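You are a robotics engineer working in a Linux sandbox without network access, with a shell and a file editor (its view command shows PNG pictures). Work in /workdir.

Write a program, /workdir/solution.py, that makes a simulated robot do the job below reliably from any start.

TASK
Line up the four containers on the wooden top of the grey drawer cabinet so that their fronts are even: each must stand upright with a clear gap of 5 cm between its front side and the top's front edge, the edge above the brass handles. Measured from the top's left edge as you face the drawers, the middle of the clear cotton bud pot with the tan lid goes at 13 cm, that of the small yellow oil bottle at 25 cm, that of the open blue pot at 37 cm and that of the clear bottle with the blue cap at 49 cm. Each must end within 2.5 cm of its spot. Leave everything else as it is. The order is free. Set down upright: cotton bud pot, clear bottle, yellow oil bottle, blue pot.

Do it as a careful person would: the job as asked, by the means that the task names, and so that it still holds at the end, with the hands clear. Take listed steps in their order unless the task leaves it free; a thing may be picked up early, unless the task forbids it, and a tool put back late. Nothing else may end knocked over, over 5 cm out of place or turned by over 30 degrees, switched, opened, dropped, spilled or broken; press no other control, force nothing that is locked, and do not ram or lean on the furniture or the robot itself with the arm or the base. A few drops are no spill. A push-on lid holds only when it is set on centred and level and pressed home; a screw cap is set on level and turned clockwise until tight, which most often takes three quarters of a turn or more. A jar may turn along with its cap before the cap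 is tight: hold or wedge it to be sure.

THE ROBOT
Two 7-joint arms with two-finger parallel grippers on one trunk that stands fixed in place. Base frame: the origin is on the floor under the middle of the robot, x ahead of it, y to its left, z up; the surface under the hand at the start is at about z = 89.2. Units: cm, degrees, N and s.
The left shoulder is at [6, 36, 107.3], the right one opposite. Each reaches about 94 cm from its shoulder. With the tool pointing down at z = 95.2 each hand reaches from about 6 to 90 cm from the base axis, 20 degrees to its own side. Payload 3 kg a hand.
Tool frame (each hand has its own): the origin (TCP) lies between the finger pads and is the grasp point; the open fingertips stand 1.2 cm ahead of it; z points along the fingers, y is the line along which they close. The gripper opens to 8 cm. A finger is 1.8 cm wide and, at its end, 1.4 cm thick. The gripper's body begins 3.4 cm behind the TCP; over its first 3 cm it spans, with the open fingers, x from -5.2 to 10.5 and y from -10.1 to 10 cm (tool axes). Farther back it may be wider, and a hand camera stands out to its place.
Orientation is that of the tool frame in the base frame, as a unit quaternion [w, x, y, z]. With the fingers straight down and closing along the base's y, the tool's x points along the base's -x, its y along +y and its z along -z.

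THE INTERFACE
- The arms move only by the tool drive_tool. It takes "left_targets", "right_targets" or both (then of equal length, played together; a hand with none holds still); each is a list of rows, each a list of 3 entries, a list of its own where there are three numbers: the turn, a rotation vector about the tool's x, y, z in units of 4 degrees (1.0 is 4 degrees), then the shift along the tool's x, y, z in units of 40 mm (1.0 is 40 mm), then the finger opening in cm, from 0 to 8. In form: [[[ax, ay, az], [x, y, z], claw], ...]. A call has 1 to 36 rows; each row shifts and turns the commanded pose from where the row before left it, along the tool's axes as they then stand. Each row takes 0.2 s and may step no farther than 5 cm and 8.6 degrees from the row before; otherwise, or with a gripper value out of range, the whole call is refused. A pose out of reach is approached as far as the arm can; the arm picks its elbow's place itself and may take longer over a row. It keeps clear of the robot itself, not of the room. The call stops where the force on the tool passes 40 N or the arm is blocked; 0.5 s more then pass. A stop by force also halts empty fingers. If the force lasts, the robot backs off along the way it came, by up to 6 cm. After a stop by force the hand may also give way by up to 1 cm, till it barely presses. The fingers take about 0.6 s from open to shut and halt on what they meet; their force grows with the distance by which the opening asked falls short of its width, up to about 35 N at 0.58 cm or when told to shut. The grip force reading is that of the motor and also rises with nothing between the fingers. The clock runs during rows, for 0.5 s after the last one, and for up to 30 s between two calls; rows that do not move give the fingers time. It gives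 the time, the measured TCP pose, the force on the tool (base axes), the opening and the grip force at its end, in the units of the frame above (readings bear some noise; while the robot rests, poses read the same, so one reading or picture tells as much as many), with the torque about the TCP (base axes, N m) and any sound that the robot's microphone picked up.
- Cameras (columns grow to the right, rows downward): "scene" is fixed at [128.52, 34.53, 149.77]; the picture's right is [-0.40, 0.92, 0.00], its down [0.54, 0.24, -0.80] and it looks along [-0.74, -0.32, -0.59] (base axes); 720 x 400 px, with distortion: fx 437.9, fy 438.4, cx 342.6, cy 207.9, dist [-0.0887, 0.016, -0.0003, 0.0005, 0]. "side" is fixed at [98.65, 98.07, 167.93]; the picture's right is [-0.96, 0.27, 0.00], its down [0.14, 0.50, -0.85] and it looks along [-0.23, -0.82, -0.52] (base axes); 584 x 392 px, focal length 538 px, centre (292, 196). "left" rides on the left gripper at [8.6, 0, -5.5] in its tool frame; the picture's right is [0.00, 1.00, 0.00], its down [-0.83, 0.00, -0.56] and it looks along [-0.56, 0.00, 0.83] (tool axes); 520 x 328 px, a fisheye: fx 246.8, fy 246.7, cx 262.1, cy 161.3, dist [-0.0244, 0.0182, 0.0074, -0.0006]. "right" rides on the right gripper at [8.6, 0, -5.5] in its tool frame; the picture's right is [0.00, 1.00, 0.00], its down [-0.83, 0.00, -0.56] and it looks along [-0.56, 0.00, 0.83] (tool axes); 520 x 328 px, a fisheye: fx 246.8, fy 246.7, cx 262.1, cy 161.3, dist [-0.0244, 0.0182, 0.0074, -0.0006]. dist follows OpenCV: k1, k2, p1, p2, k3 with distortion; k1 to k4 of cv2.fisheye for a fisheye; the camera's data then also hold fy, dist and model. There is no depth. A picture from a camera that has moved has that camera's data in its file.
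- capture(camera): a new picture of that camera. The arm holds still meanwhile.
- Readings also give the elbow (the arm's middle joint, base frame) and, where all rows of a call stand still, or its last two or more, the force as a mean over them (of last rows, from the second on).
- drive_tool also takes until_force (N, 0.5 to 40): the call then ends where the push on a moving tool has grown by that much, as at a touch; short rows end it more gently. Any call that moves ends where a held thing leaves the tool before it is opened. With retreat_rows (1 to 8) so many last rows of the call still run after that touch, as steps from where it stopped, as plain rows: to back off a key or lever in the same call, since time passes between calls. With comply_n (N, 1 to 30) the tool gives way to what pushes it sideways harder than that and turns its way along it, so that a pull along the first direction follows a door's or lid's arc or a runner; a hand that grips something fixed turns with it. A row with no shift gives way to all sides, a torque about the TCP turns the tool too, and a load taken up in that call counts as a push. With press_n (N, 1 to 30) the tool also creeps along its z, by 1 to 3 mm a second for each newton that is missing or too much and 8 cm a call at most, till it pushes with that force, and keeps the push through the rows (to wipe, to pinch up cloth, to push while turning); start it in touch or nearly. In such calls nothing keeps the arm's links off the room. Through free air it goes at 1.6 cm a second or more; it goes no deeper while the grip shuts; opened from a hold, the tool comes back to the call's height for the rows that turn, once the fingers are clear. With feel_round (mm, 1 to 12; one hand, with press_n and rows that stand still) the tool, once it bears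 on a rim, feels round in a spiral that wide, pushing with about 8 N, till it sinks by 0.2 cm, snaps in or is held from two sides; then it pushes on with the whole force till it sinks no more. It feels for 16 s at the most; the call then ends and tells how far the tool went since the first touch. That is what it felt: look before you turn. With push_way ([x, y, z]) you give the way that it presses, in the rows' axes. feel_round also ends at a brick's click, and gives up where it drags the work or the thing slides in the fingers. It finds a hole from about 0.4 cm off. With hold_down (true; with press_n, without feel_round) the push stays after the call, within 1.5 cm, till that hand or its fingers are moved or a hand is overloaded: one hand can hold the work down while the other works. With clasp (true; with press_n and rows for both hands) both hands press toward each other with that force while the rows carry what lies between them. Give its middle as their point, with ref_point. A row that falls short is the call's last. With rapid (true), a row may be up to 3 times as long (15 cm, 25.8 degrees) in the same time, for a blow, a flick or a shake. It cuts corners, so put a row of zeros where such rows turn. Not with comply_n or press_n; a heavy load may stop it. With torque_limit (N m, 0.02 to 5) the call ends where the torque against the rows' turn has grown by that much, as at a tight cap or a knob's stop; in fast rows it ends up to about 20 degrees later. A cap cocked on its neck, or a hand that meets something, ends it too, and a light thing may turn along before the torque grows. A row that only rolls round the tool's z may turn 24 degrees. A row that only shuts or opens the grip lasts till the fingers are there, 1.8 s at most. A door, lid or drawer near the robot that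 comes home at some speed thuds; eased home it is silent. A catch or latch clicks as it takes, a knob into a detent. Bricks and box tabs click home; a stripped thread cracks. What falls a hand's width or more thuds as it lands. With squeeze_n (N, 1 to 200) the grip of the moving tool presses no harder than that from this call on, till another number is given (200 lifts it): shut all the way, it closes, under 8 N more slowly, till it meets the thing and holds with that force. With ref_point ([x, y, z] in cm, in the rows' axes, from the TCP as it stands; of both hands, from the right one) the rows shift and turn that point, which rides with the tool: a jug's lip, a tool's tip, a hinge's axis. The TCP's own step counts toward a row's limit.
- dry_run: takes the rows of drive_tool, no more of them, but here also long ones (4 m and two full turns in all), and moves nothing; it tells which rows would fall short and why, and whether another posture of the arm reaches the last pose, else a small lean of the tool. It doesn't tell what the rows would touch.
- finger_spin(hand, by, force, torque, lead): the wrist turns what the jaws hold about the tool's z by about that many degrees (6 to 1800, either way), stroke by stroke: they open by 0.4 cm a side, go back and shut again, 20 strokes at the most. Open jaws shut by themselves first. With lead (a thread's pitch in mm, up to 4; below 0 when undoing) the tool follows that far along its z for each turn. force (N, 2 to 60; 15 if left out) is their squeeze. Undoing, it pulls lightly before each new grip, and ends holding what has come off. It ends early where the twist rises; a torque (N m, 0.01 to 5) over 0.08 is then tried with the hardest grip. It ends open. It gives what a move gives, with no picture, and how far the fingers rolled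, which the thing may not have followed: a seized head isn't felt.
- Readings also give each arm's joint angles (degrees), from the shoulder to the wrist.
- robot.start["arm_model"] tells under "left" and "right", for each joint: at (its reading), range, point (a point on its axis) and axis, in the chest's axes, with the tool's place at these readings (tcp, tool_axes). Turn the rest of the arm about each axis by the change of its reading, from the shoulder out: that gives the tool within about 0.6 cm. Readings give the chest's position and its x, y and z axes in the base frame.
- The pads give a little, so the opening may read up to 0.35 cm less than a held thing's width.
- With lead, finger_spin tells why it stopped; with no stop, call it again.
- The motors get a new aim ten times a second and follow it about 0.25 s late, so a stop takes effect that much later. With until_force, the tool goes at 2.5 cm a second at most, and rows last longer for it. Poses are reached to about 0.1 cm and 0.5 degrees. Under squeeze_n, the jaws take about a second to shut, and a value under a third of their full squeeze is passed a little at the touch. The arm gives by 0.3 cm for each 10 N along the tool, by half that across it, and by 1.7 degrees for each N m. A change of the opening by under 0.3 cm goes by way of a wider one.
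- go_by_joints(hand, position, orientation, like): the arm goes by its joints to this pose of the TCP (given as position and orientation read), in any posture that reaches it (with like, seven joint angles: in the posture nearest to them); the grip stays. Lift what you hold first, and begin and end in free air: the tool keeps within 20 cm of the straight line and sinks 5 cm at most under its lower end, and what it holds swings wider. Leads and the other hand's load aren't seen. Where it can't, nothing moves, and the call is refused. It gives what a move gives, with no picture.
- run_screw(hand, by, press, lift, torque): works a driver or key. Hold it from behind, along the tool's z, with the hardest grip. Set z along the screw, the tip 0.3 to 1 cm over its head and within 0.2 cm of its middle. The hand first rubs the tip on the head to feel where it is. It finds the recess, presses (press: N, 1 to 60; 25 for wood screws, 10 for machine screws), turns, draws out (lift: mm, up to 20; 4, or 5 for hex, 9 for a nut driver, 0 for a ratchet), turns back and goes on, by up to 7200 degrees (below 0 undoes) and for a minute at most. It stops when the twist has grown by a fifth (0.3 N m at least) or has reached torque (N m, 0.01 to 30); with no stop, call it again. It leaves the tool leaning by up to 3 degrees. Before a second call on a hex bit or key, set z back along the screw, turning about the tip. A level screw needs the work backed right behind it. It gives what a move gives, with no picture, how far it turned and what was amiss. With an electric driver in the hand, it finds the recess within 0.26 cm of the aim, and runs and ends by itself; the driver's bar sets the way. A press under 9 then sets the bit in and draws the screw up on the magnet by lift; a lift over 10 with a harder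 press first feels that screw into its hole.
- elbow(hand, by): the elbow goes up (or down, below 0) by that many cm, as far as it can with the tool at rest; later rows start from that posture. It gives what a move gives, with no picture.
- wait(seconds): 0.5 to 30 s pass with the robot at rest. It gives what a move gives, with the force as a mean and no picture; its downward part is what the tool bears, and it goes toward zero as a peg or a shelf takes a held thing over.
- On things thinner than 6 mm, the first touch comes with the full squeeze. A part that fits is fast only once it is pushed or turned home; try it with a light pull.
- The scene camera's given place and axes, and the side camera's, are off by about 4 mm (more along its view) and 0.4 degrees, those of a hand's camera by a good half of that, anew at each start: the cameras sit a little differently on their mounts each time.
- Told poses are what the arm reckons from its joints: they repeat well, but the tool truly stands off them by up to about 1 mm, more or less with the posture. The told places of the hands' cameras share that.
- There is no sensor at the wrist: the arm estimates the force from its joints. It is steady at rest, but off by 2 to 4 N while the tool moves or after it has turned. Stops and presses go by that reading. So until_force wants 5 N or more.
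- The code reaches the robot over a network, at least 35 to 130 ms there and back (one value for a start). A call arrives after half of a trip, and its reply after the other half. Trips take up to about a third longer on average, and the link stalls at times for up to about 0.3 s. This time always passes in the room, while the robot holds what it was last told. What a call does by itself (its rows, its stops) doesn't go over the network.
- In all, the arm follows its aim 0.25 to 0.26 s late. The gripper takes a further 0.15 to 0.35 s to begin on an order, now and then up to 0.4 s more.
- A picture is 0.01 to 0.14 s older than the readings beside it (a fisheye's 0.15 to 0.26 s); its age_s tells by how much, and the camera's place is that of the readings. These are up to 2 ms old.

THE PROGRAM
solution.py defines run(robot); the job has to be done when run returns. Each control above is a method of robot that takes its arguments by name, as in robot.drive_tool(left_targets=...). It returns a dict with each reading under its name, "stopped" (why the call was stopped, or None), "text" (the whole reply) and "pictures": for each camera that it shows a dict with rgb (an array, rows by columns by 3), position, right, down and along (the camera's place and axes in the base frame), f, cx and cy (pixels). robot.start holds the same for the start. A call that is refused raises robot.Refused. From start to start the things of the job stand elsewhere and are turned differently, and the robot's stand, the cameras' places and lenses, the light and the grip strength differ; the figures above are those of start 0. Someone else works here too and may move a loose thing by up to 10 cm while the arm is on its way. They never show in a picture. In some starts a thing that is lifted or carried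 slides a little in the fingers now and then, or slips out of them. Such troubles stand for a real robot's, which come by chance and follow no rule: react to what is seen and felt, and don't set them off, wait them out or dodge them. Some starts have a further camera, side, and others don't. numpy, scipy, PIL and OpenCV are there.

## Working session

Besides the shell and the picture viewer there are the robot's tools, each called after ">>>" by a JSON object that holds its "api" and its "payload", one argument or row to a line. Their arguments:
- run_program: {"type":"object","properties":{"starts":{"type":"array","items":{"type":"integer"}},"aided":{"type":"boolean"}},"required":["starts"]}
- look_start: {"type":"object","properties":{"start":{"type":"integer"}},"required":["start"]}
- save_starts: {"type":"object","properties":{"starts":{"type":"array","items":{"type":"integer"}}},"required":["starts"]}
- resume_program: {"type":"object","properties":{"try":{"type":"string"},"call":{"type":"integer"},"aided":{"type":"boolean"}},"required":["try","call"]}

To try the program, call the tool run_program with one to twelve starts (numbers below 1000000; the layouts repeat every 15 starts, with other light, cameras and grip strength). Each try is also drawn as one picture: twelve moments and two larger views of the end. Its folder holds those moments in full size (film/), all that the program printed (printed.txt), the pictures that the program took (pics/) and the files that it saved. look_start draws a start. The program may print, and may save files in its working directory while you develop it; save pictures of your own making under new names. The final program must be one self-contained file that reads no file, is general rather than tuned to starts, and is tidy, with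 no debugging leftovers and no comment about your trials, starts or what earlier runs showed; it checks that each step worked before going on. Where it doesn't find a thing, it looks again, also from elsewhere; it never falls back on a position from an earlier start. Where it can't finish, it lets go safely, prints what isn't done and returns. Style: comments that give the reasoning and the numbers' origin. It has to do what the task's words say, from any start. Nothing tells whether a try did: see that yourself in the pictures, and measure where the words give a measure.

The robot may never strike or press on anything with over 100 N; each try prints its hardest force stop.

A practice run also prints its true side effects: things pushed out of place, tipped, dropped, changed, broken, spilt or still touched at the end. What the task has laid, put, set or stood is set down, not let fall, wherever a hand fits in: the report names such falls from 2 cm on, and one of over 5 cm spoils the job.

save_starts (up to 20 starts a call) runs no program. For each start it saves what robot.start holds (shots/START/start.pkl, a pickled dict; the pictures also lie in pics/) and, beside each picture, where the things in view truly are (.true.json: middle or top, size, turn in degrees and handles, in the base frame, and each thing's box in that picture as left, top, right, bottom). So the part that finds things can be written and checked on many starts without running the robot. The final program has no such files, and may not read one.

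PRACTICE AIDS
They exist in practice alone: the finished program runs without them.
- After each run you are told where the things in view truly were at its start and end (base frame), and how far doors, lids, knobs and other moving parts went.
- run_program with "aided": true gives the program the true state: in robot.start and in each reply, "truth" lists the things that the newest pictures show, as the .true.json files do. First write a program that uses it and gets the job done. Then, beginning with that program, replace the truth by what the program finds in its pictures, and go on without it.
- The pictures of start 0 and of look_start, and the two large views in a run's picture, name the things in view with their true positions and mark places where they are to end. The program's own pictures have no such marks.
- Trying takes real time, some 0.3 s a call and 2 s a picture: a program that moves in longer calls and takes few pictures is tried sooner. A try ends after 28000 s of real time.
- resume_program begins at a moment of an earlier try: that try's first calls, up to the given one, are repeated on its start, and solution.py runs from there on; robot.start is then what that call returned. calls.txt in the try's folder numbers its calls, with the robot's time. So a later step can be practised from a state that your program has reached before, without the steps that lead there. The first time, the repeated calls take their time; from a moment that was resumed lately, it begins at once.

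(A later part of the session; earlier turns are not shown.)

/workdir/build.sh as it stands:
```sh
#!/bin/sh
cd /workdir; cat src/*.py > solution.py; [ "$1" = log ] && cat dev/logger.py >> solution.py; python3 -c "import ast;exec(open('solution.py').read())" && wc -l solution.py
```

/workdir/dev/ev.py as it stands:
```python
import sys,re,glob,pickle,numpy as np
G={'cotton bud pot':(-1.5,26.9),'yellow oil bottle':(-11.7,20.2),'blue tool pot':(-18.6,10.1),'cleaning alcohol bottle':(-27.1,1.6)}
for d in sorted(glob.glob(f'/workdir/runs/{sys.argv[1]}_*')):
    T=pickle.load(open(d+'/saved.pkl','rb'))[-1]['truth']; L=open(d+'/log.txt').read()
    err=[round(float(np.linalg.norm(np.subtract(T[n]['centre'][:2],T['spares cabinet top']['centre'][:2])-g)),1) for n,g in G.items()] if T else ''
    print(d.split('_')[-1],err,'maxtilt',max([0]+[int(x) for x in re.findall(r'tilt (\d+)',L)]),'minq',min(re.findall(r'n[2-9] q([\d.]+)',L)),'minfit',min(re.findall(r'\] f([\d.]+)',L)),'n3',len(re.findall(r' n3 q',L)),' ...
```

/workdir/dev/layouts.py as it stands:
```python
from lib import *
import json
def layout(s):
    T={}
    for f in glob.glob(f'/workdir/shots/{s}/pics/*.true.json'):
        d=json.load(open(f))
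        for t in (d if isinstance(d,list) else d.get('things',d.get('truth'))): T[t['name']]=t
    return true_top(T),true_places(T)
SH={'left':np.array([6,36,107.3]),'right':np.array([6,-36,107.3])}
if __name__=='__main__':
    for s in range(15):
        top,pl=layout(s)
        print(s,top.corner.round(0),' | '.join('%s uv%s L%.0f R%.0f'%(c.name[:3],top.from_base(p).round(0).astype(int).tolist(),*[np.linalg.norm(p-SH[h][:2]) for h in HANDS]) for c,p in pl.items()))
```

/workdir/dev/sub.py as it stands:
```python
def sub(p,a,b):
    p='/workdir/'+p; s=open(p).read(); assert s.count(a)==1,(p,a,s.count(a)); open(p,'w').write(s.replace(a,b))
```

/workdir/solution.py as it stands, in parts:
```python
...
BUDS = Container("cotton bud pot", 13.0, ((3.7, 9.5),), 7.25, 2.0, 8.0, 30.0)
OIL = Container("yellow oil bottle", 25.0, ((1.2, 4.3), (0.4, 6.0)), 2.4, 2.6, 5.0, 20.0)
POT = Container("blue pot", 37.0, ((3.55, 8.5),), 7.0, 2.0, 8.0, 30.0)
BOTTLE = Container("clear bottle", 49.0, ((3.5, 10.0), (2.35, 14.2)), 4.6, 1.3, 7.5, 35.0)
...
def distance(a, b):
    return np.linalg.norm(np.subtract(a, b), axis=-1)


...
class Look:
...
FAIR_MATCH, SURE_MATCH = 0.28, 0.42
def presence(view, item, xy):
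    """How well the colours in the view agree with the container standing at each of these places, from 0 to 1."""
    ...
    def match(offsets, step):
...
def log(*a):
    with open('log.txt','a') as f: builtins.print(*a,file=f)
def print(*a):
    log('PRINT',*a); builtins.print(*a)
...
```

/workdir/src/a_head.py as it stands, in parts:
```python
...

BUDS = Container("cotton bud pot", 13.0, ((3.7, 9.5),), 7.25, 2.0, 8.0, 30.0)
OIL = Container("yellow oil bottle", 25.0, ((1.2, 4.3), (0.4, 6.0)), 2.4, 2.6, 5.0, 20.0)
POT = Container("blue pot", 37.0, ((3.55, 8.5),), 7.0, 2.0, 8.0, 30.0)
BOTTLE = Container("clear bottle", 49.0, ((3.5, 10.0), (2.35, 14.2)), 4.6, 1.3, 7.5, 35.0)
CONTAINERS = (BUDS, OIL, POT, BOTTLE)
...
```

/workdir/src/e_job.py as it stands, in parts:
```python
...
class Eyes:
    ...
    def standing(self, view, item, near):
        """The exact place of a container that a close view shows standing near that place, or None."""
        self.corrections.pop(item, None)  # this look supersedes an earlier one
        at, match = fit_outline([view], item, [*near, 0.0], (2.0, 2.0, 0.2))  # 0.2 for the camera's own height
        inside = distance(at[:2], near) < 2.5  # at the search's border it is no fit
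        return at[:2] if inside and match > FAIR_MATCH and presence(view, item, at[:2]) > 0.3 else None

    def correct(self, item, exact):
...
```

View /workdir/dev/m1.png

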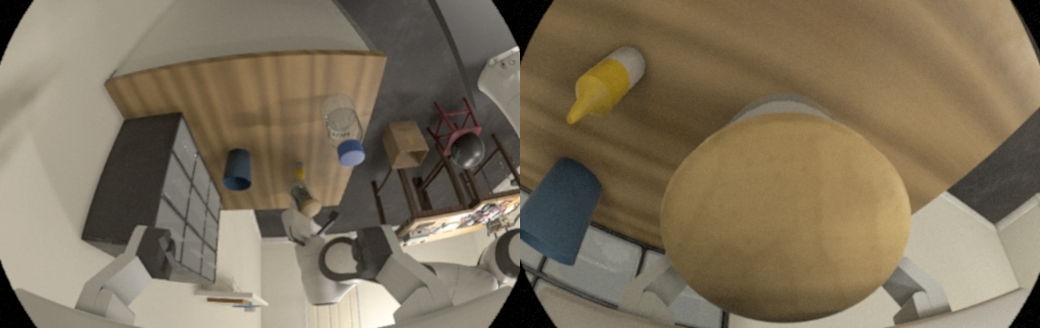

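```bash
cd /workdir/dev; python3 - <<'E'
from sub import sub
p='src/e_job.py'
sub(p,'''        inside = distance(at[:2], near) < 2.5  # at the search's border it is no fit
        return at[:2] if inside and match > FAIR_MATCH and presence(view, item, at[:2]) > 0.3 else None
''','''        # The wood's grain can give a fair match too, but not the colours. At the search's border it is no fit.
        seen = match > SURE_MATCH or (match > FAIR_MATCH and presence(view, item, at[:2]) > 0.3)
        return at[:2] if seen and distance(at[:2], near) < 2.5 else None
''')
E
cd ..; ./build.sh log; cat >> solution.py <<'E'
for _c,_s in ((BUDS,7.),(OIL,7.),(POT,7.),(BOTTLE,12.)): object.__setattr__(_c,'squeeze',_s)
E
cat > dev/slips.py <<'E'
import re,glob,sys,numpy as np
NM={'cotton bud pot':'cotton bud pot','yellow oil bottle':'yellow oil bottle','blue pot':'blue tool pot','clear bottle':'cleaning alcohol bottle'}
n=0
for d in sorted(sum((glob.glob('/workdir/runs/%s_*'%a) for a in sys.argv[1:]),[])):
    for b in open(d+'/log.txt').read().split('\nMOVE ')[1:]:
        m=re.match(r'(.*) (left|right) t(\d+) s([\d.]+)',b)
        if 'squeeze_n' not in b: continue
        n+=1; b=b[b.index('squeeze_n'):]
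        T=re.findall(r'truth %s .* -> (\[.*\]) tilt (\d+)'%NM[m[1]],b); z=[eval(t[0])[2] for t in T]; tl=[int(t[1]) for t in T]
        P=re.findall(r'PRINT The .*?: (.*?)\.',b)
        if P or max(tl+[0])>1: print(d[-11:],m[1][:3],'t'+m[3],'s'+m[4],'z',z,'tilt',max(tl+[0]),'w',re.findall(r' w ([\d.]+) ',b)[:4],P)
print(n,'carries')
E
python3 dev/slips.py 007 008 009 012
```

```text
1146 solution.pyTraceback (most recent call last):
  File "/workdir/dev/slips.py", line 9, in <module>
    T=re.findall(r'truth %s .* -> (\[.*\]) tilt (\d+)'%NM[m[1]],b); z=[eval(t[0])[2] for t in T]; tl=[int(t[1]) for t in T]
                                                          ~^^^
TypeError: 'NoneType' object is not subscriptable
```

>>> {"api": "run_program", "payload": {
  "starts": [0,1,21,36,38],
  "aided": true
}}

```text
start 0: the program crashed; ended at 5 s after 6 calls; force stops 0; side effects: none; picture: runs/013_start0/film.png
truly, at the start (base frame, cm): cotton bud pot middle [93.8, 15.2, 93.9], turned 41.0 degrees; spares cabinet top middle [85.4, -7.6, 88.1], turned -45.0 degrees; cleaning alcohol bottle middle [67.4, -2.0, 96.0], turned 176.0 degrees; yellow oil bottle middle [77.4, 2.7, 92.2], turned 101.0 degrees; blue tool pot middle [80.0, -5.3, 93.5], turned -157.0 degrees; cap middle [67.4, -2.0, 102.1], turned 176.0 degrees; top right parts cabinet drawer middle [90.8, -31.2, 112.5], slid to 0.0 (shut 0.0, open 12.5); middle right parts cabinet drawer middle [90.8, -31.2, 102.7], slid to 0.0 (shut 0.0, open 12.5); top middle parts cabinet drawer middle [99.9, -22.1, 112.5], slid to 0.0 (shut 0.0, open 12.5); bottom right parts cabinet drawer middle [90.8, -31.2, 93.0], slid to 0.0 (shut 0.0, open 12.5)
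truly, at the end (base frame, cm): cotton bud pot middle [93.8, 15.2, 93.9], turned 41.0 degrees; spares cabinet top middle [85.4, -7.6, 88.1], turned -45.0 degrees; cleaning alcohol bottle middle [67.4, -2.0, 96.0], turned 176.0 degrees; yellow oil bottle middle [77.4, 2.7, 92.2], turned 101.0 degrees; blue tool pot middle [80.0, -5.3, 93.5], turned -157.0 degrees; cap middle [67.4, -2.0, 102.1], turned 176.0 degrees
truly, parts that move: top right parts cabinet drawer slides from 0 (shut) to 125 (open) mm: 0 at the start, 0 to 0 on the way, 0 at the end; middle right parts cabinet drawer slides from 0 (shut) to 125 (open) mm: 0 at the start, 0 to 0 on the way, 0 at the end; top middle parts cabinet drawer slides from 0 (shut) to 125 (open) mm: 0 at the start, 0 to 0 on the way, 0 at the end; bottom right parts cabinet drawer slides from 0 (shut) to 125 (open) mm: 0 at the start, 0 to 0 on the way, 0 at the end
Traceback (most recent call last):
  File "solution.py", line 1145, in run
    try: _run(Log(robot))
         ~~~~^^^^^^^^^^^^
  File "solution.py", line 1092, in run
    job.line_up()
    ~~~~~~~~~~~^^
  File "solution.py", line 1061, in line_up
    self.look_round()
    ~~~~~~~~~~~~~~~^^
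  File "solution.py", line 1051, in look_round
    self.places = self.eyes.survey()
                  ~~~~~~~~~~~~~~~~^^
  File "solution.py", line 905, in survey
    found = {item: locate(views, item, self.top) for item in CONTAINERS}
                   ~~~~~~^^^^^^^^^^^^^^^^^^^^^^^
  File "solution.py", line 1108, in g
    r=f(*a,**k); t=show(r,*a)
  File "solution.py", line 435, in locate
    scores = np.array([presence(view, item, places) for view in views])
                       ~~~~~~~~^^^^^^^^^^^^^^^^^^^^
  File "solution.py", line 369, in presence
    look = LOOKS[item]
           ~~~~~^^^^^^
KeyError: Container(name='cotton bud pot', from_left=13.0, solids=((3.7, 9.5),), grip_width=7.25, grip_depth=2.0, opening=8.0, squeeze=7.0)

start 1: the program crashed; ended at 5 s after 6 calls; force stops 0; side effects: none; picture: runs/013_start1/film.png
truly, at the start (base frame, cm): cotton bud pot middle [89.7, 10.7, 93.9], turned -136.0 degrees; spares cabinet top middle [78.3, -7.6, 88.1], turned -45.0 degrees; cleaning alcohol bottle middle [57.8, -16.5, 96.0], turned 5.0 degrees; yellow oil bottle middle [80.0, 5.7, 92.2], turned -160.0 degrees; blue tool pot middle [72.7, -13.6, 93.5], turned 18.0 degrees; cap middle [57.8, -16.5, 102.1], turned 5.0 degrees; top right parts cabinet drawer middle [83.7, -31.3, 112.5], slid to 0.0 (shut 0.0, open 12.5); middle right parts cabinet drawer middle [83.7, -31.3, 102.7], slid to 0.0 (shut 0.0, open 12.5); top middle parts cabinet drawer middle [92.8, -22.1, 112.5], slid to 0.0 (shut 0.0, open 12.5); bottom right parts cabinet drawer middle [83.7, -31.3, 93.0], slid to 0.0 (shut 0.0, open 12.5); middle middle parts cabinet drawer middle [92.8, -22.1, 102.7], slid to 0.0 (shut 0.0, open 12.5)
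truly, at the end (base frame, cm): cotton bud pot middle [89.7, 10.7, 93.9], turned -136.0 degrees; spares cabinet top middle [78.3, -7.6, 88.1], turned -45.0 degrees; cleaning alcohol bottle middle [57.8, -16.5, 96.0], turned 5.0 degrees; yellow oil bottle middle [80.0, 5.7, 92.2], turned -160.0 degrees; blue tool pot middle [72.7, -13.6, 93.5], turned 18.0 degrees; cap middle [57.8, -16.5, 102.1], turned 5.0 degrees; top right parts cabinet drawer middle [83.7, -31.3, 112.5], slid to 0.0 (shut 0.0, open 12.5)
truly, parts that move: top right parts cabinet drawer slides from 0 (shut) to 125 (open) mm: 0 at the start, 0 to 0 on the way, 0 at the end; middle right parts cabinet drawer slides from 0 (shut) to 125 (open) mm: 0 at the start, 0 to 0 on the way, 0 at the end; top middle parts cabinet drawer slides from 0 (shut) to 125 (open) mm: 0 at the start, 0 to 0 on the way, 0 at the end; bottom right parts cabinet drawer slides from 0 (shut) to 125 (open) mm: 0 at the start, 0 to 0 on the way, 0 at the end; middle middle parts cabinet drawer slides from 0 (shut) to 125 (open) mm: 0 at the start, 0 to 0 on the way, 0 at the end
Traceback (most recent call last):
  File "solution.py", line 1145, in run
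    try: _run(Log(robot))
         ~~~~^^^^^^^^^^^^
  File "solution.py", line 1092, in run
    job.line_up()
    ~~~~~~~~~~~^^
  File "solution.py", line 1061, in line_up
    self.look_round()
    ~~~~~~~~~~~~~~~^^
  File "solution.py", line 1051, in look_round
    self.places = self.eyes.survey()
                  ~~~~~~~~~~~~~~~~^^
  File "solution.py", line 905, in survey
    found = {item: locate(views, item, self.top) for item in CONTAINERS}
                   ~~~~~~^^^^^^^^^^^^^^^^^^^^^^^
  File "solution.py", line 1108, in g
    r=f(*a,**k); t=show(r,*a)
  File "solution.py", line 435, in locate
    scores = np.array([presence(view, item, places) for view in views])
                       ~~~~~~~~^^^^^^^^^^^^^^^^^^^^
  File "solution.py", line 369, in presence
    look = LOOKS[item]
           ~~~~~^^^^^^
KeyError: Container(name='yellow oil bottle', from_left=25.0, solids=((1.2, 4.3), (0.4, 6.0)), grip_width=2.4, grip_depth=2.6, opening=5.0, squeeze=7.0)

start 21: the program crashed; ended at 6 s after 6 calls; force stops 0; side effects: none; picture: runs/013_start21/film.png
truly, at the start (base frame, cm): cotton bud pot middle [78.8, 10.8, 93.9], turned 157.0 degrees; spares cabinet top middle [78.4, -7.6, 88.1], turned -45.0 degrees; cleaning alcohol bottle middle [61.3, -2.6, 96.0], turned 137.0 degrees; yellow oil bottle middle [71.2, 3.1, 92.2], turned 165.0 degrees; blue tool pot middle [78.7, -11.8, 93.5], turned 151.0 degrees; cap middle [61.3, -2.6, 102.1], turned 137.0 degrees; top right parts cabinet drawer middle [83.7, -31.2, 112.5], slid to 0.0 (shut 0.0, open 12.5); middle right parts cabinet drawer middle [83.7, -31.2, 102.7], slid to 0.0 (shut 0.0, open 12.5); top middle parts cabinet drawer middle [92.9, -22.1, 112.5], slid to 0.0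 (shut 0.0, open 12.5)
truly, at the end (base frame, cm): cotton bud pot middle [78.8, 10.8, 93.9], turned 157.0 degrees; spares cabinet top middle [78.4, -7.6, 88.1], turned -45.0 degrees; cleaning alcohol bottle middle [61.3, -2.6, 96.0], turned 137.0 degrees; yellow oil bottle middle [71.2, 3.1, 92.2], turned 165.0 degrees; blue tool pot middle [78.7, -11.8, 93.5], turned 151.0 degrees; top right parts cabinet drawer middle [83.7, -31.2, 112.5], slid to 0.0 (shut 0.0, open 12.5); cap middle [61.3, -2.6, 102.1], turned 137.0 degrees
truly, parts that move: top right parts cabinet drawer slides from 0 (shut) to 125 (open) mm: 0 at the start, 0 to 0 on the way, 0 at the end; middle right parts cabinet drawer slides from 0 (shut) to 125 (open) mm: 0 at the start, 0 to 0 on the way, 0 at the end; top middle parts cabinet drawer slides from 0 (shut) to 125 (open) mm: 0 at the start, 0 to 0 on the way, 0 at the end
Traceback (most recent call last):
  File "solution.py", line 1145, in run
    try: _run(Log(robot))
         ~~~~^^^^^^^^^^^^
  File "solution.py", line 1092, in run
    job.line_up()
    ~~~~~~~~~~~^^
  File "solution.py", line 1061, in line_up
    self.look_round()
    ~~~~~~~~~~~~~~~^^
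  File "solution.py", line 1051, in look_round
    self.places = self.eyes.survey()
                  ~~~~~~~~~~~~~~~~^^
  File "solution.py", line 905, in survey
    found = {item: locate(views, item, self.top) for item in CONTAINERS}
                   ~~~~~~^^^^^^^^^^^^^^^^^^^^^^^
  File "solution.py", line 1108, in g
    r=f(*a,**k); t=show(r,*a)
  File "solution.py", line 435, in locate
    scores = np.array([presence(view, item, places) for view in views])
                       ~~~~~~~~^^^^^^^^^^^^^^^^^^^^
  File "solution.py", line 369, in presence
    look = LOOKS[item]
           ~~~~~^^^^^^
KeyError: Container(name='yellow oil bottle', from_left=25.0, solids=((1.2, 4.3), (0.4, 6.0)), grip_width=2.4, grip_depth=2.6, opening=5.0, squeeze=7.0)

start 36: the program crashed; ended at 5 s after 6 calls; force stops 0; side effects: none; picture: runs/013_start36/film.png
truly, at the start (base frame, cm): cotton bud pot middle [78.8, 10.8, 93.9], turned 157.0 degrees; spares cabinet top middle [78.4, -7.6, 88.1], turned -45.0 degrees; cleaning alcohol bottle middle [61.3, -2.6, 96.0], turned 137.0 degrees; yellow oil bottle middle [71.2, 3.1, 92.2], turned 165.0 degrees; blue tool pot middle [78.7, -11.8, 93.5], turned 151.0 degrees; cap middle [61.3, -2.6, 102.1], turned 137.0 degrees; top right parts cabinet drawer middle [83.7, -31.2, 112.5], slid to 0.0 (shut 0.0, open 12.5); middle right parts cabinet drawer middle [83.7, -31.2, 102.7], slid to 0.0 (shut 0.0, open 12.5); top middle parts cabinet drawer middle [92.9, -22.1, 112.5], slid to 0.0 (shut 0.0, open 12.5)
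truly, at the end (base frame, cm): cotton bud pot middle [78.8, 10.8, 93.9], turned 157.0 degrees; spares cabinet top middle [78.4, -7.6, 88.1], turned -45.0 degrees; cleaning alcohol bottle middle [61.3, -2.6, 96.0], turned 137.0 degrees; yellow oil bottle middle [71.2, 3.1, 92.2], turned 165.0 degrees; blue tool pot middle [78.7, -11.8, 93.5], turned 151.0 degrees; top right parts cabinet drawer middle [83.7, -31.2, 112.5], slid to 0.0 (shut 0.0, open 12.5); cap middle [61.3, -2.6, 102.1], turned 137.0 degrees
truly, parts that move: top right parts cabinet drawer slides from 0 (shut) to 125 (open) mm: 0 at the start, 0 to 0 on the way, 0 at the end; middle right parts cabinet drawer slides from 0 (shut) to 125 (open) mm: 0 at the start, 0 to 0 on the way, 0 at the end; top middle parts cabinet drawer slides from 0 (shut) to 125 (open) mm: 0 at the start, 0 to 0 on the way, 0 at the end
Traceback (most recent call last):
  File "solution.py", line 1145, in run
    try: _run(Log(robot))
         ~~~~^^^^^^^^^^^^
  File "solution.py", line 1092, in run
    job.line_up()
    ~~~~~~~~~~~^^
  File "solution.py", line 1061, in line_up
    self.look_round()
    ~~~~~~~~~~~~~~~^^
  File "solution.py", line 1051, in look_round
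    self.places = self.eyes.survey()
                  ~~~~~~~~~~~~~~~~^^
  File "solution.py", line 905, in survey
    found = {item: locate(views, item, self.top) for item in CONTAINERS}
                   ~~~~~~^^^^^^^^^^^^^^^^^^^^^^^
  File "solution.py", line 1108, in g
    r=f(*a,**k); t=show(r,*a)
  File "solution.py", line 435, in locate
    scores = np.array([presence(view, item, places) for view in views])
                       ~~~~~~~~^^^^^^^^^^^^^^^^^^^^
  File "solution.py", line 369, in presence
    look = LOOKS[item]
           ~~~~~^^^^^^
KeyError: Container(name='cotton bud pot', from_left=13.0, solids=((3.7, 9.5),), grip_width=7.25, grip_depth=2.0, opening=8.0, squeeze=7.0)

start 38: the program crashed; ended at 5 s after 6 calls; force stops 0; side effects: none; picture: runs/013_start38/film.png
truly, at the start (base frame, cm): cotton bud pot middle [87.8, 2.8, 93.9], turned 20.0 degrees; spares cabinet top middle [81.9, -11.1, 88.1], turned -45.0 degrees; cleaning alcohol bottle middle [64.8, -3.4, 96.0], turned 56.0 degrees; yellow oil bottle middle [81.0, -4.4, 92.2], turned -159.0 degrees; blue tool pot middle [79.1, -14.3, 93.5], turned 115.0 degrees; cap middle [64.8, -3.4, 102.1], turned 56.0 degrees; top right parts cabinet drawer middle [87.3, -34.8, 112.5], slid to 0.0 (shut 0.0, open 12.5); middle right parts cabinet drawer middle [87.3, -34.8, 102.7], slid to 0.0 (shut 0.0, open 12.5); top middle parts cabinet drawer middle [96.4, -25.6, 112.5], slid to 0.0 (shut 0.0, open 12.5); bottom right parts cabinet drawer middle [87.3, -34.8, 93.0], slid to 0.0 (shut 0.0, open 12.5); middle middle parts cabinet drawer middle [96.4, -25.6, 102.7], slid to 0.0 (shut 0.0, open 12.5); bottom middle parts cabinet drawer middle [96.4, -25.6, 93.0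], slid to 0.0 (shut 0.0, open 12.5); top spares cabinet drawer middle [76.0, -5.3, 77.9], slid to 0.0 (shut 0.0, open 47.5); top left parts cabinet drawer middle [105.5, -16.5, 112.5], slid to 0.0 (shut 0.0, open 12.5)
truly, at the end (base frame, cm): cotton bud pot middle [87.8, 2.8, 93.9], turned 20.0 degrees; spares cabinet top middle [81.9, -11.1, 88.1], turned -45.0 degrees; cleaning alcohol bottle middle [64.8, -3.4, 96.0], turned 56.0 degrees; yellow oil bottle middle [81.0, -4.4, 92.2], turned -159.0 degrees; blue tool pot middle [79.1, -14.3, 93.5], turned 115.0 degrees; cap middle [64.8, -3.4, 102.1], turned 56.0 degrees
truly, parts that move: top right parts cabinet drawer slides from 0 (shut) to 125 (open) mm: 0 at the start, 0 to 0 on the way, 0 at the end; middle right parts cabinet drawer slides from 0 (shut) to 125 (open) mm: 0 at the start, 0 to 0 on the way, 0 at the end; top middle parts cabinet drawer slides from 0 (shut) to 125 (open) mm: 0 at the start, 0 to 0 on the way, 0 at the end; bottom right parts cabinet drawer slides from 0 (shut) to 125 (open) mm: 0 at the start, 0 to 0 on the way, 0 at the end; middle middle parts cabinet drawer slides from 0 (shut) to 125 (open) mm: 0 at the start, 0 to 0 on the way, 0 at the end; bottom middle parts cabinet drawer slides from 0 (shut) to 125 (open) mm: 0 at the start, 0 to 0 on the way, 0 at the end; top spares cabinet drawer slides from 0 (shut) to 475 (open) mm: 0 at the start, 0 to 0 on the way, 0 at the end; top left parts cabinet drawer slides from 0 (shut) to 125 (open) mm: 0 at the start, 0 to 0 on the way, 0 at the end
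Traceback (most recent call last):
  File "solution.py", line 1145, in run
    try: _run(Log(robot))
         ~~~~^^^^^^^^^^^^
  File "solution.py", line 1092, in run
    job.line_up()
    ~~~~~~~~~~~^^
  File "solution.py", line 1061, in line_up
    self.look_round()
    ~~~~~~~~~~~~~~~^^
  File "solution.py", line 1051, in look_round
    self.places = self.eyes.survey()
                  ~~~~~~~~~~~~~~~~^^
  File "solution.py", line 905, in survey
    found = {item: locate(views, item, self.top) for item in CONTAINERS}
                   ~~~~~~^^^^^^^^^^^^^^^^^^^^^^^
  File "solution.py", line 1108, in g
    r=f(*a,**k); t=show(r,*a)
  File "solution.py", line 435, in locate
    scores = np.array([presence(view, item, places) for view in views])
                       ~~~~~~~~^^^^^^^^^^^^^^^^^^^^
  File "solution.py", line 369, in presence
    look = LOOKS[item]
           ~~~~~^^^^^^
KeyError: Container(name='cotton bud pot', from_left=13.0, solids=((3.7, 9.5),), grip_width=7.25, grip_depth=2.0, opening=8.0, squeeze=7.0)
```

```bash
cd /workdir/dev; python3 - <<'E'
from sub import sub
p='src/a_head.py'
sub(p,'7.25, 2.0, 8.0, 30.0','7.25, 2.0, 8.0, 7.0')
sub(p,'5.0, 20.0)','5.0, 7.0)')
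sub(p,'7.0, 2.0, 8.0, 30.0','7.0, 2.0, 8.0, 7.0')
sub(p,'7.5, 35.0','7.5, 12.0')
sub('dev/slips.py',r"t(\d+) s([\d.]+)'",r"t(\d+) ?s?([\d.]*)'")
E
cd ..; rm -r runs/013_*; ./build.sh log; python3 dev/slips.py 007 008 009 012
```

```text
1146 solution.py
/007_start1 cle t0 s z [97.5, 96.2, 96.1, 96.1, 96.1, 96.1, 96.0] tilt 3 w ['4.6', '4.6', '4.85', '4.6'] []
008_start21 cot t10 s z [95.3, 95.3, 94.2, 94.1, 93.9] tilt 5 w ['7.07', '7.07', '7.07', '7.07'] []
/009_start0 yel t28 s0.3 z [93.7, 92.2] tilt 0 w ['2.32', '2.32', '0.0', '5.05'] ['the carry was stopped']
/009_start1 cle t0 s0.0 z [97.6, 97.5, 96.1, 96.1, 96.0] tilt 3 w ['4.6', '4.6', '4.58', '4.58'] ['it slid in the fingers']
/009_start1 cle t0 s0.0 z [96.3, 96.0] tilt 0 w ['4.6', '4.58', '4.58', '7.47'] ['it slid in the fingers']
/009_start1 cle t10 s0.1 z [96.4, 96.0] tilt 0 w ['4.58', '4.58', '4.58', '7.47'] ['it slid in the fingers']
009_start21 cle t0 s0.0 z [97.5, 97.4, 97.5, 97.4, 96.1, 96.1, 96.0] tilt 3 w ['4.53', '4.53', '4.53', '4.51'] []
009_start21 blu t0 s0.0 z [94.9, 93.5, 93.5, 93.5] tilt 0 w ['7.04', '7.04', '6.99', '6.98'] ['it slid in the fingers']
009_start21 blu t10 s0.1 z [95.0, 95.0, 93.5, 93.5] tilt 1 w ['7.01', '7.01', '7.01', '6.96'] ['it slid in the fingers']
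012_start36 cot t10 s0.1 z [95.0, 94.9, 93.9] tilt 24 w ['7.1', '6.5', '6.5', '8.0'] ['it slid in the fingers']
012_start38 cot t10 s0.1 z [95.4, 95.4, 94.2, 93.9] tilt 4 w ['7.11', '7.11', '7.09', '7.09'] []
012_start38 cle t0 s0.0 z [96.3, 96.0] tilt 0 w ['4.65', '4.6', '4.6', '7.5'] ['it slid in the fingers']
149 carries
```

>>> {"api": "run_program", "payload": {
  "starts": [0,1,21,36,38],
  "aided": true
}}

```text
start 0: the program ran to its end; ended at 200 s after 133 calls; force stops 0; side effects: none; picture: runs/014_start0/film.png
truly, at the start (base frame, cm): cotton bud pot middle [93.8, 15.2, 93.9], turned 41.0 degrees; spares cabinet top middle [85.4, -7.6, 88.1], turned -45.0 degrees; cleaning alcohol bottle middle [67.4, -2.0, 96.0], turned 176.0 degrees; yellow oil bottle middle [77.4, 2.7, 92.2], turned 101.0 degrees; blue tool pot middle [80.0, -5.3, 93.5], turned -157.0 degrees; cap middle [67.4, -2.0, 102.1], turned 176.0 degrees; top right parts cabinet drawer middle [90.8, -31.2, 112.5], slid to 0.0 (shut 0.0, open 12.5); middle right parts cabinet drawer middle [90.8, -31.2, 102.7], slid to 0.0 (shut 0.0, open 12.5); top middle parts cabinet drawer middle [99.9, -22.1, 112.5], slid to 0.0 (shut 0.0, open 12.5); bottom right parts cabinet drawer middle [90.8, -31.2, 93.0], slid to 0.0 (shut 0.0, open 12.5)
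truly, at the end (base frame, cm): cotton bud pot middle [84.0, 19.3, 93.9], turned 55.0 degrees; spares cabinet top middle [85.4, -7.6, 88.1], turned -45.0 degrees; cleaning alcohol bottle middle [58.1, -5.9, 96.0], turned 175.0 degrees; yellow oil bottle middle [73.8, 12.6, 92.2], turned 131.0 degrees; blue tool pot middle [66.8, 2.5, 93.5], turned 148.0 degrees; cap middle [58.1, -5.9, 102.1], turned 175.0 degrees
truly, parts that move: top right parts cabinet drawer slides from 0 (shut) to 125 (open) mm: 0 at the start, 0 to 0 on the way, 0 at the end; middle right parts cabinet drawer slides from 0 (shut) to 125 (open) mm: 0 at the start, 0 to 0 on the way, 0 at the end; top middle parts cabinet drawer slides from 0 (shut) to 125 (open) mm: 0 at the start, 0 to 0 on the way, 0 at the end; bottom right parts cabinet drawer slides from 0 (shut) to 125 (open) mm: 0 at the start, 0 to 0 on the way, 0 at the end; top spares cabinet drawer slides from 0 (shut) to 475 (open) mm: 0 at the start, 0 to 0 on the way, 0 at the end; middle middle parts cabinet drawer slides from 0 (shut) to 125 (open) mm: 0 at the start, 0 to 0 on the way, 0 at the end; bottom middle parts cabinet drawer slides from 0 (shut) to 125 (open) mm: 0 at the start, 0 to 0 on the way, 0 at the end; middle left parts cabinet drawer slides from 0 (shut) to 125 (open) mm: 0 at the start, 0 to 0 on the way, 0 at the end
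The clear bottle: it slid in the fingers. Looking again.
The cotton bud pot: it is not where it stood. Looking again.
All four containers stand on their spots.

start 1: the program ran to its end; ended at 218 s after 150 calls; force stops 0; side effects: none; picture: runs/014_start1/film.png
truly, at the start (base frame, cm): cotton bud pot middle [89.7, 10.7, 93.9], turned -136.0 degrees; spares cabinet top middle [78.3, -7.6, 88.1], turned -45.0 degrees; cleaning alcohol bottle middle [57.8, -16.5, 96.0], turned 5.0 degrees; yellow oil bottle middle [80.0, 5.7, 92.2], turned -160.0 degrees; blue tool pot middle [72.7, -13.6, 93.5], turned 18.0 degrees; cap middle [57.8, -16.5, 102.1], turned 5.0 degrees; top right parts cabinet drawer middle [83.7, -31.3, 112.5], slid to 0.0 (shut 0.0, open 12.5); middle right parts cabinet drawer middle [83.7, -31.3, 102.7], slid to 0.0 (shut 0.0, open 12.5); top middle parts cabinet drawer middle [92.8, -22.1, 112.5], slid to 0.0 (shut 0.0, open 12.5); bottom right parts cabinet drawer middle [83.7, -31.3, 93.0], slid to 0.0 (shut 0.0, open 12.5); middle middle parts cabinet drawer middle [92.8, -22.1, 102.7], slid to 0.0 (shut 0.0, open 12.5)
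truly, at the end (base frame, cm): cotton bud pot middle [76.2, 19.0, 93.9], turned -136.0 degrees; spares cabinet top middle [78.3, -7.6, 88.1], turned -45.0 degrees; cleaning alcohol bottle middle [51.2, -6.3, 96.0], turned 7.0 degrees; yellow oil bottle middle [66.4, 12.2, 92.2], turned -168.0 degrees; blue tool pot middle [59.7, 2.1, 93.5], turned 38.0 degrees; cap middle [51.2, -6.3, 102.1], turned 7.0 degrees; top right parts cabinet drawer middle [83.7, -31.3, 112.5], slid to 0.0 (shut 0.0, open 12.5)
truly, parts that move: top right parts cabinet drawer slides from 0 (shut) to 125 (open) mm: 0 at the start, 0 to 0 on the way, 0 at the end; middle right parts cabinet drawer slides from 0 (shut) to 125 (open) mm: 0 at the start, 0 to 0 on the way, 0 at the end; top middle parts cabinet drawer slides from 0 (shut) to 125 (open) mm: 0 at the start, 0 to 0 on the way, 0 at the end; bottom right parts cabinet drawer slides from 0 (shut) to 125 (open) mm: 0 at the start, 0 to 0 on the way, 0 at the end; middle middle parts cabinet drawer slides from 0 (shut) to 125 (open) mm: 0 at the start, 0 to 0 on the way, 0 at the end; top spares cabinet drawer slides from 0 (shut) to 475 (open) mm: 0 at the start, 0 to 0 on the way, 0 at the end; top left parts cabinet drawer slides from 0 (shut) to 125 (open) mm: 0 at the start, 0 to 0 on the way, 0 at the end; middle left parts cabinet drawer slides from 0 (shut) to 125 (open) mm: 0 at the start, 0 to 0 on the way, 0 at the end
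The yellow oil bottle: it slid in the fingers. Looking again.
The cotton bud pot: it stands off the planned place. Looking again.
The clear bottle: it slid in the fingers. Looking again.
All four containers stand on their spots.

start 21: the program ran to its end; ended at 155 s after 109 calls; force stops 0; side effects: none; picture: runs/014_start21/film.png
truly, at the start (base frame, cm): cotton bud pot middle [78.8, 10.8, 93.9], turned 157.0 degrees; spares cabinet top middle [78.4, -7.6, 88.1], turned -45.0 degrees; cleaning alcohol bottle middle [61.3, -2.6, 96.0], turned 137.0 degrees; yellow oil bottle middle [71.2, 3.1, 92.2], turned 165.0 degrees; blue tool pot middle [78.7, -11.8, 93.5], turned 151.0 degrees; cap middle [61.3, -2.6, 102.1], turned 137.0 degrees; top right parts cabinet drawer middle [83.7, -31.2, 112.5], slid to 0.0 (shut 0.0, open 12.5); middle right parts cabinet drawer middle [83.7, -31.2, 102.7], slid to 0.0 (shut 0.0, open 12.5); top middle parts cabinet drawer middle [92.9, -22.1, 112.5], slid to 0.0 (shut 0.0, open 12.5)
truly, at the end (base frame, cm): cotton bud pot middle [76.7, 19.0, 93.9], turned 153.0 degrees; spares cabinet top middle [78.4, -7.6, 88.1], turned -45.0 degrees; cleaning alcohol bottle middle [51.1, -6.3, 96.0], turned 136.0 degrees; yellow oil bottle middle [66.6, 12.4, 92.2], turned 160.0 degrees; blue tool pot middle [59.9, 2.1, 93.5], turned -169.0 degrees; cap middle [51.1, -6.3, 102.1], turned 136.0 degrees; top right parts cabinet drawer middle [83.7, -31.2, 112.5], slid to 0.0 (shut 0.0, open 12.5)
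truly, parts that move: top right parts cabinet drawer slides from 0 (shut) to 125 (open) mm: 0 at the start, 0 to 0 on the way, 0 at the end; middle right parts cabinet drawer slides from 0 (shut) to 125 (open) mm: 0 at the start, 0 to 0 on the way, 0 at the end; top middle parts cabinet drawer slides from 0 (shut) to 125 (open) mm: 0 at the start, 0 to 0 on the way, 0 at the end; top spares cabinet drawer slides from 0 (shut) to 475 (open) mm: 0 at the start, 0 to 0 on the way, 0 at the end; middle middle parts cabinet drawer slides from 0 (shut) to 125 (open) mm: 0 at the start, 0 to 0 on the way, 0 at the end; bottom right parts cabinet drawer slides from 0 (shut) to 125 (open) mm: 0 at the start, 0 to 0 on the way, 0 at the end; bottom middle parts cabinet drawer slides from 0 (shut) to 125 (open) mm: 0 at the start, 0 to 0 on the way, 0 at the end; middle left parts cabinet drawer slides from 0 (shut) to 125 (open) mm: 0 at the start, 0 to 0 on the way, 0 at the end
The cotton bud pot: it is not where it stood. Looking again.
All four containers stand on their spots.

start 36: the program ran to its end; ended at 137 s after 98 calls; force stops 0; side effects: none; picture: runs/014_start36/film.png
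truly, at the start (base frame, cm): cotton bud pot middle [78.8, 10.8, 93.9], turned 157.0 degrees; spares cabinet top middle [78.4, -7.6, 88.1], turned -45.0 degrees; cleaning alcohol bottle middle [61.3, -2.6, 96.0], turned 137.0 degrees; yellow oil bottle middle [71.2, 3.1, 92.2], turned 165.0 degrees; blue tool pot middle [78.7, -11.8, 93.5], turned 151.0 degrees; cap middle [61.3, -2.6, 102.1], turned 137.0 degrees; top right parts cabinet drawer middle [83.7, -31.2, 112.5], slid to 0.0 (shut 0.0, open 12.5); middle right parts cabinet drawer middle [83.7, -31.2, 102.7], slid to 0.0 (shut 0.0, open 12.5); top middle parts cabinet drawer middle [92.9, -22.1, 112.5], slid to 0.0 (shut 0.0, open 12.5)
truly, at the end (base frame, cm): cotton bud pot middle [76.9, 19.2, 93.9], turned 156.0 degrees; spares cabinet top middle [78.4, -7.6, 88.1], turned -45.0 degrees; cleaning alcohol bottle middle [51.1, -6.2, 96.0], turned 136.0 degrees; yellow oil bottle middle [66.7, 12.4, 92.2], turned 160.0 degrees; blue tool pot middle [60.1, 2.3, 93.5], turned -168.0 degrees; cap middle [51.1, -6.2, 102.1], turned 136.0 degrees; top right parts cabinet drawer middle [83.7, -31.2, 112.5], slid to 0.0 (shut 0.0, open 12.5)
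truly, parts that move: top right parts cabinet drawer slides from 0 (shut) to 125 (open) mm: 0 at the start, 0 to 0 on the way, 0 at the end; middle right parts cabinet drawer slides from 0 (shut) to 125 (open) mm: 0 at the start, 0 to 0 on the way, 0 at the end; top middle parts cabinet drawer slides from 0 (shut) to 125 (open) mm: 0 at the start, 0 to 0 on the way, 0 at the end; top spares cabinet drawer slides from 0 (shut) to 475 (open) mm: 0 at the start, 0 to 0 on the way, 0 at the end; middle middle parts cabinet drawer slides from 0 (shut) to 125 (open) mm: 0 at the start, 0 to 0 on the way, 0 at the end; bottom right parts cabinet drawer slides from 0 (shut) to 125 (open) mm: 0 at the start, 0 to 0 on the way, 0 at the end; bottom middle parts cabinet drawer slides from 0 (shut) to 125 (open) mm: 0 at the start, 0 to 0 on the way, 0 at the end; middle left parts cabinet drawer slides from 0 (shut) to 125 (open) mm: 0 at the start, 0 to 0 on the way, 0 at the end
All four containers stand on their spots.

start 38: the program ran to its end; ended at 200 s after 137 calls; force stops 0; side effects: none; picture: runs/014_start38/film.png
truly, at the start (base frame, cm): cotton bud pot middle [87.8, 2.8, 93.9], turned 20.0 degrees; spares cabinet top middle [81.9, -11.1, 88.1], turned -45.0 degrees; cleaning alcohol bottle middle [64.8, -3.4, 96.0], turned 56.0 degrees; yellow oil bottle middle [81.0, -4.4, 92.2], turned -159.0 degrees; blue tool pot middle [79.1, -14.3, 93.5], turned 115.0 degrees; cap middle [64.8, -3.4, 102.1], turned 56.0 degrees; top right parts cabinet drawer middle [87.3, -34.8, 112.5], slid to 0.0 (shut 0.0, open 12.5); middle right parts cabinet drawer middle [87.3, -34.8, 102.7], slid to 0.0 (shut 0.0, open 12.5); top middle parts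 cabinet drawer middle [96.4, -25.6, 112.5], slid to 0.0 (shut 0.0, open 12.5); bottom right parts cabinet drawer middle [87.3, -34.8, 93.0], slid to 0.0 (shut 0.0, open 12.5); middle middle parts cabinet drawer middle [96.4, -25.6, 102.7], slid to 0.0 (shut 0.0, open 12.5); bottom middle parts cabinet drawer middle [96.4, -25.6, 93.0], slid to 0.0 (shut 0.0, open 12.5); top spares cabinet drawer middle [76.0, -5.3, 77.9], slid to 0.0 (shut 0.0, open 47.5); top left parts cabinet drawer middle [105.5, -16.5, 112.5], slid to 0.0 (shut 0.0, open 12.5)
truly, at the end (base frame, cm): cotton bud pot middle [80.1, 15.7, 93.9], turned 20.0 degrees; spares cabinet top middle [81.9, -11.1, 88.1], turned -45.0 degrees; cleaning alcohol bottle middle [54.5, -9.8, 96.0], turned 55.0 degrees; yellow oil bottle middle [70.0, 9.0, 92.2], turned -164.0 degrees; blue tool pot middle [63.0, -1.2, 93.5], turned 144.0 degrees; cap middle [54.5, -9.8, 102.1], turned 55.0 degrees
truly, parts that move: top right parts cabinet drawer slides from 0 (shut) to 125 (open) mm: 0 at the start, 0 to 0 on the way, 0 at the end; middle right parts cabinet drawer slides from 0 (shut) to 125 (open) mm: 0 at the start, 0 to 0 on the way, 0 at the end; top middle parts cabinet drawer slides from 0 (shut) to 125 (open) mm: 0 at the start, 0 to 0 on the way, 0 at the end; bottom right parts cabinet drawer slides from 0 (shut) to 125 (open) mm: 0 at the start, 0 to 0 on the way, 0 at the end; middle middle parts cabinet drawer slides from 0 (shut) to 125 (open) mm: 0 at the start, 0 to 0 on the way, 0 at the end; bottom middle parts cabinet drawer slides from 0 (shut) to 125 (open) mm: 0 at the start, 0 to 0 on the way, 0 at the end; top spares cabinet drawer slides from 0 (shut) to 475 (open) mm: 0 at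 the start, 0 to 0 on the way, 0 at the end; top left parts cabinet drawer slides from 0 (shut) to 125 (open) mm: 0 at the start, 0 to 0 on the way, 0 at the end
The yellow oil bottle: the blue pot has moved. Looking again.
The yellow oil bottle: it slid in the fingers. Looking again.
All four containers stand on their spots.
```

```bash
cd /workdir; python3 dev/slips.py 014; python3 dev/ev.py 014; cat dev/dist.py; python3 dev/dist.py | cut -c1-170; grep -B8 "stands off" runs/014_start1/log.txt | cut -c1-140
```

```text
/014_start0 cle t0 s0.0 z [97.5, 97.5, 96.1, 96.1, 96.1, 96.0] tilt 3 w ['4.67', '4.67', '4.61', '4.61'] ['it slid in the fingers']
/014_start1 yel t20 s0.2 z [92.2, 92.3, 92.2] tilt 0 w ['2.38', '2.33', '2.35', '5.05'] ['it slid in the fingers']
/014_start1 cle t0 s0.0 z [96.1, 96.1, 96.0] tilt 2 w ['4.6', '4.6', '4.6', '7.5'] ['it slid in the fingers']
014_start38 yel t10 s0.1 z [93.6, 93.7, 92.2, 92.2, 92.2] tilt 1 w ['2.37', '2.37', '2.31', '2.31'] ['it slid in the fingers']
24 carries
start0 [0.1, 0.1, 0.0, 0.2] maxtilt 3 minq 0.00 minfit 0.13 n3 0 cleR0 cleR0 yelL28 cotL42 cotL28 bluL28
start1 [0.7, 0.4, 0.4, 0.3] maxtilt 2 minq 0.00 minfit 0.32 n3 0 yelL20 yelL28 cotL35 cotL35 bluR0 cleR0 cleR0
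start21 [0.4, 0.2, 0.4, 0.4] maxtilt 1 minq 0.00 minfit 0.23 n3 0 cleR0 cotL10 cotL0 yelL10 bluR0
start36 [0.1, 0.2, 0.4, 0.3] maxtilt 1 minq 0.00 minfit 0.29 n3 0 cleR0 cotL10 yelL10 bluR0
start38 [0.3, 0.2, 0.4, 0.4] maxtilt 1 minq 0.00 minfit 0.38 n3 0 cotL35 cleR0 yelL28 yelR10 yelR10 bluR0
from layouts import *
for run in runs(sys.argv[1] if len(sys.argv)>1 else '*'):
    S=pickle.load(open(run+'/saved.pkl','rb'))
    if not S[0]['truth']: continue
    top=true_top(S[0]['truth'])
    for a,b in zip(S,S[1:]):
        pa,pb=true_places(a['truth']),true_places(b['truth'])
        for c in CONTAINERS:
            if distance(pa[c],pb[c])>.35 and not (a['tag'][1]==c.name and a['tag'][0] in('lifted','carry','carried','gripped') or a['tag']==('confirm_others',c.name) and min(a['state'][h+'_gripper_force']<5 for h in HANDS)==False):
                print(run[-11:],c.name[:3],a['tag'],b['tag'][0],(pb[c]-pa[c]).round(1),'uv',top.from_base(pb[c]).round(1),'reach %.1f > %.1f'%tuple(min(distance(p[c],SH[h][:2]) for h in HANDS) for p in(pa,pb)))
/005_start1 cot ('gate', 'cotton bud pot') hover [ 5.7 -0.7] uv [ 6.5 28.6] reach 87.4 > 93.1
/005_start2 cot ('gate', 'cotton bud pot') hover [ 7.1 -5.9] uv [22.1 35.5] reach 86.1 > 90.8
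/005_start4 cot ('gate', 'cotton bud pot') hover [ 4.4 -2.8] uv [ 7.8 23.6] reach 83.2 > 88.2
/005_start9 blu ('gate', 'blue pot') hover [ 7.8 -2.7] uv [34.5 36.1] reach 71.1 > 77.8
/007_start1 blu ('reach_round', 'blue pot') reach_round [9.1 3.9] uv [30. 33.] reach 70.4 > 80.2
/007_start1 cle ('confirm_others', 'clear bottle') survey [-3.6  5.3] uv [49.2  8.4] reach 54.4 > 54.0
008_start19 blu ('reach_round', 'blue pot') reach_round [ 5.2 -2. ] uv [36.9 30.9] reach 69.0 > 73.3
008_start26 cot ('reach_round', 'cotton bud pot') reach_round [ 2.8 -8.6] uv [ 8.9 30.6] reach 88.7 > 93.7
009_start10 cot ('reach_round', 'cotton bud pot') reach_round [ 7.1 -2.4] uv [ 8.  25.8] reach 82.5 > 90.0
/010_start0 cot ('confirm_others', 'cotton bud pot') survey [ 2.3 -0.5] uv [ 7.7 20.8] reach 90.2 > 92.6
/010_start0 cot ('confirm_others', 'cotton bud pot') survey [ 2.  -0.5] uv [ 6.6 22.6] reach 92.6 > 94.6
/010_start0 blu ('reach_round', 'yellow oil bottle') reach_round [ 0.3 -8. ] uv [38.6 29.4] reach 80.1 > 77.7
010_start10 cot ('confirm_others', 'cotton bud pot') survey [ 2.2 -0.5] uv [10.1 21. ] reach 82.5 > 84.7
010_start10 cot ('confirm_others', 'cotton bud pot') carry [ 0.7 -0.3] uv [ 9.9 21.7] reach 84.7 > 85.5
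010_start10 cot ('confirm_others', 'cotton bud pot') survey [ 2.2 -0.6] uv [ 7.5 24.7] reach 87.0 > 89.3
010_start10 cot ('confirm_others', 'cotton bud pot') survey [ 2.  -0.6] uv [ 6.5 26.5] reach 89.3 > 91.3
010_start10 cot ('confirm_others', 'cotton bud pot') survey [ 2.2 -0.7] uv [ 5.4 28.6] reach 91.3 > 93.7
010_start11 cot ('confirm_others', 'cotton bud pot') survey [ 2.2 -0.5] uv [ 3.6 24.4] reach 88.7 > 91.0
010_start11 cot ('confirm_others', 'cotton bud pot') survey [ 2.4 -0.7] uv [ 2.4 26.6] reach 91.0 > 93.5
010_start11 cot ('confirm_others', 'cotton bud pot') survey [ 3.7 -0.9] uv [ 0.5 29.8] reach 93.5 > 97.3
010_start11 blu ('confirm_others', 'blue pot') survey [ 2.6 -2.2] uv [35.2 31.4] reach 73.2 > 74.9
010_start11 blu ('confirm_others', 'blue pot') survey [ 1.8 -2.6] uv [35.8 34.5] reach 74.9 > 75.9
010_start11 blu ('confirm_others', 'blue pot') survey [ 1.6 -1.4] uv [35.7 36.6] reach 75.9 > 77.1
010_start11 blu ('confirm_others', 'blue pot') survey [0.7 0.3] uv [35.  36.9] reach 77.1 > 77.8
010_start11 blu ('confirm_others', 'blue pot') survey [ 1.7 -0.7] uv [34.  37.1] reach 77.3 > 78.7
010_start11 blu ('confirm_others', 'blue pot') survey [ 1.5 -0.3] uv [33.1 36.9] reach 78.0 > 79.4
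010_start11 blu ('confirm_others', 'blue pot') survey [ 1.5 -0.5] uv [33.1 37. ] reach 78.2 > 79.5
010_start11 blu ('confirm_others', 'blue pot') survey [ 2.1 -0.6] uv [32.3 37.1] reach 78.4 > 80.2
010_start11 blu ('confirm_others', 'blue pot') carry [-0.4  0.1] uv [32.5 36.7] reach 80.2 > 79.9
010_start26 blu ('confirm_others', 'blue pot') survey [ 2.  -1.8] uv [35.3 30.8] reach 73.2 > 74.5
010_start26 blu ('confirm_others', 'blue pot') survey [ 1.8 -1.7] uv [35.2 33.2] reach 74.5 > 75.7
010_start26 blu ('confirm_others', 'blue pot') survey [ 2.3 -2.4] uv [35.3 36.6] reach 75.7 > 77.2
010_start26 cot ('confirm_others', 'cotton bud pot') survey [ 2.1 -0.6] uv [ 3.7 24.5] reach 88.7 > 90.9
010_start26 cot ('reach_round', 'cotton bud pot') reach_round [-5.3  3.5] uv [ 5.  18.3] reach 90.9 > 84.9
010_start26 cot ('confirm_others', 'cotton bud pot') survey [ 2.1 -0.4] uv [ 3.8 20. ] reach 84.9 > 87.1
010_start26 cot ('confirm_others', 'cotton bud pot') survey [ 3.1 -0.1] uv [ 1.7 22.3] reach 87.1 > 90.1
010_start26 cot ('confirm_others', 'cotton bud pot') survey [55.1 49.4] uv [-72.2  26.3] reach 90.1 > 146.8
011_start11 cot ('reach_round', 'cotton bud pot') reach_round [-7.6  2. ] uv [ 8.8 15.7] reach 88.7 > 80.8
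011_start26 cle ('confirm_others', 'clear bottle') carry [-0.2  0.3] uv [41.  12.7] reach 62.9 > 62.9
011_start26 blu ('reach_round', 'blue pot') reach_round [-4.6  8.2] uv [32.9 19. ] reach 73.2 > 72.4
012_start34 cot ('reach_round', 'cotton bud pot') look [-1.   5.8] uv [ 5.5 13.9] reach 83.2 > 81.0
012_start35 cot ('reach_round', 'yellow oil bottle') look [1.8 8.4] uv [12.  16.2] reach 76.0 > 75.3
012_start36 cot ('reach_round', 'cotton bud pot') look [-1.2  0.4] uv [18.3 15.1] reach 77.0 > 75.8
012_start36 cot ('reach_round', 'cotton bud pot') look [-6.6 -0.5] uv [20.7 14.4] reach 80.1 > 74.0
012_start38 cot ('reach_round', 'cotton bud pot') look [-8.8  4. ] uv [20.4 14.3] reach 88.3 > 78.6
012_start40 blu ('reach_round', 'blue pot') look [5.6 2. ] uv [29.7 34.2] reach 75.2 > 81.1
012_start42 cot ('reach_round', 'cotton bud pot') look [-5.7 -3.9] uv [19.5 14.4] reach 85.6 > 81.2
/014_start0 cot ('reach_round', 'cotton bud pot') look [-6.5 -6. ] uv [17.8 18.5] reach 90.2 > 85.6
014_start21 cot ('reach_round', 'cotton bud pot') look [-0.8  7.2] uv [13.2 10.6] reach 77.0 > 74.2
014_start38 blu ('reach_round', 'yellow oil bottle') look [-4.8 -7. ] uv [43.6 30.8] reach 76.3 > 69.9
    pic 22 right look
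    pic 23 left reach_round
    fit cotton bud pot [88.66 11.13  0.  ] -> [89.82 10.78 -0.1 ] f0.61 p1.00
    dry every row is in reach
  t94.1 left 10 {'until_force': 10.0} [88.31, 11.31, 101.26] w 7.95 0.0 F [1.1, -1.6, -0.5] q [21, 47, -7, 69, 6, 29, -1]  
    pic 24 right look
    pic 25 left reach_round
    fit cotton bud pot [88.66 11.13  0.  ] -> [89.94 10.73 -0.11] f0.55 p0.87
PRINT The cotton bud pot: it stands off the planned place. Looking again.
```

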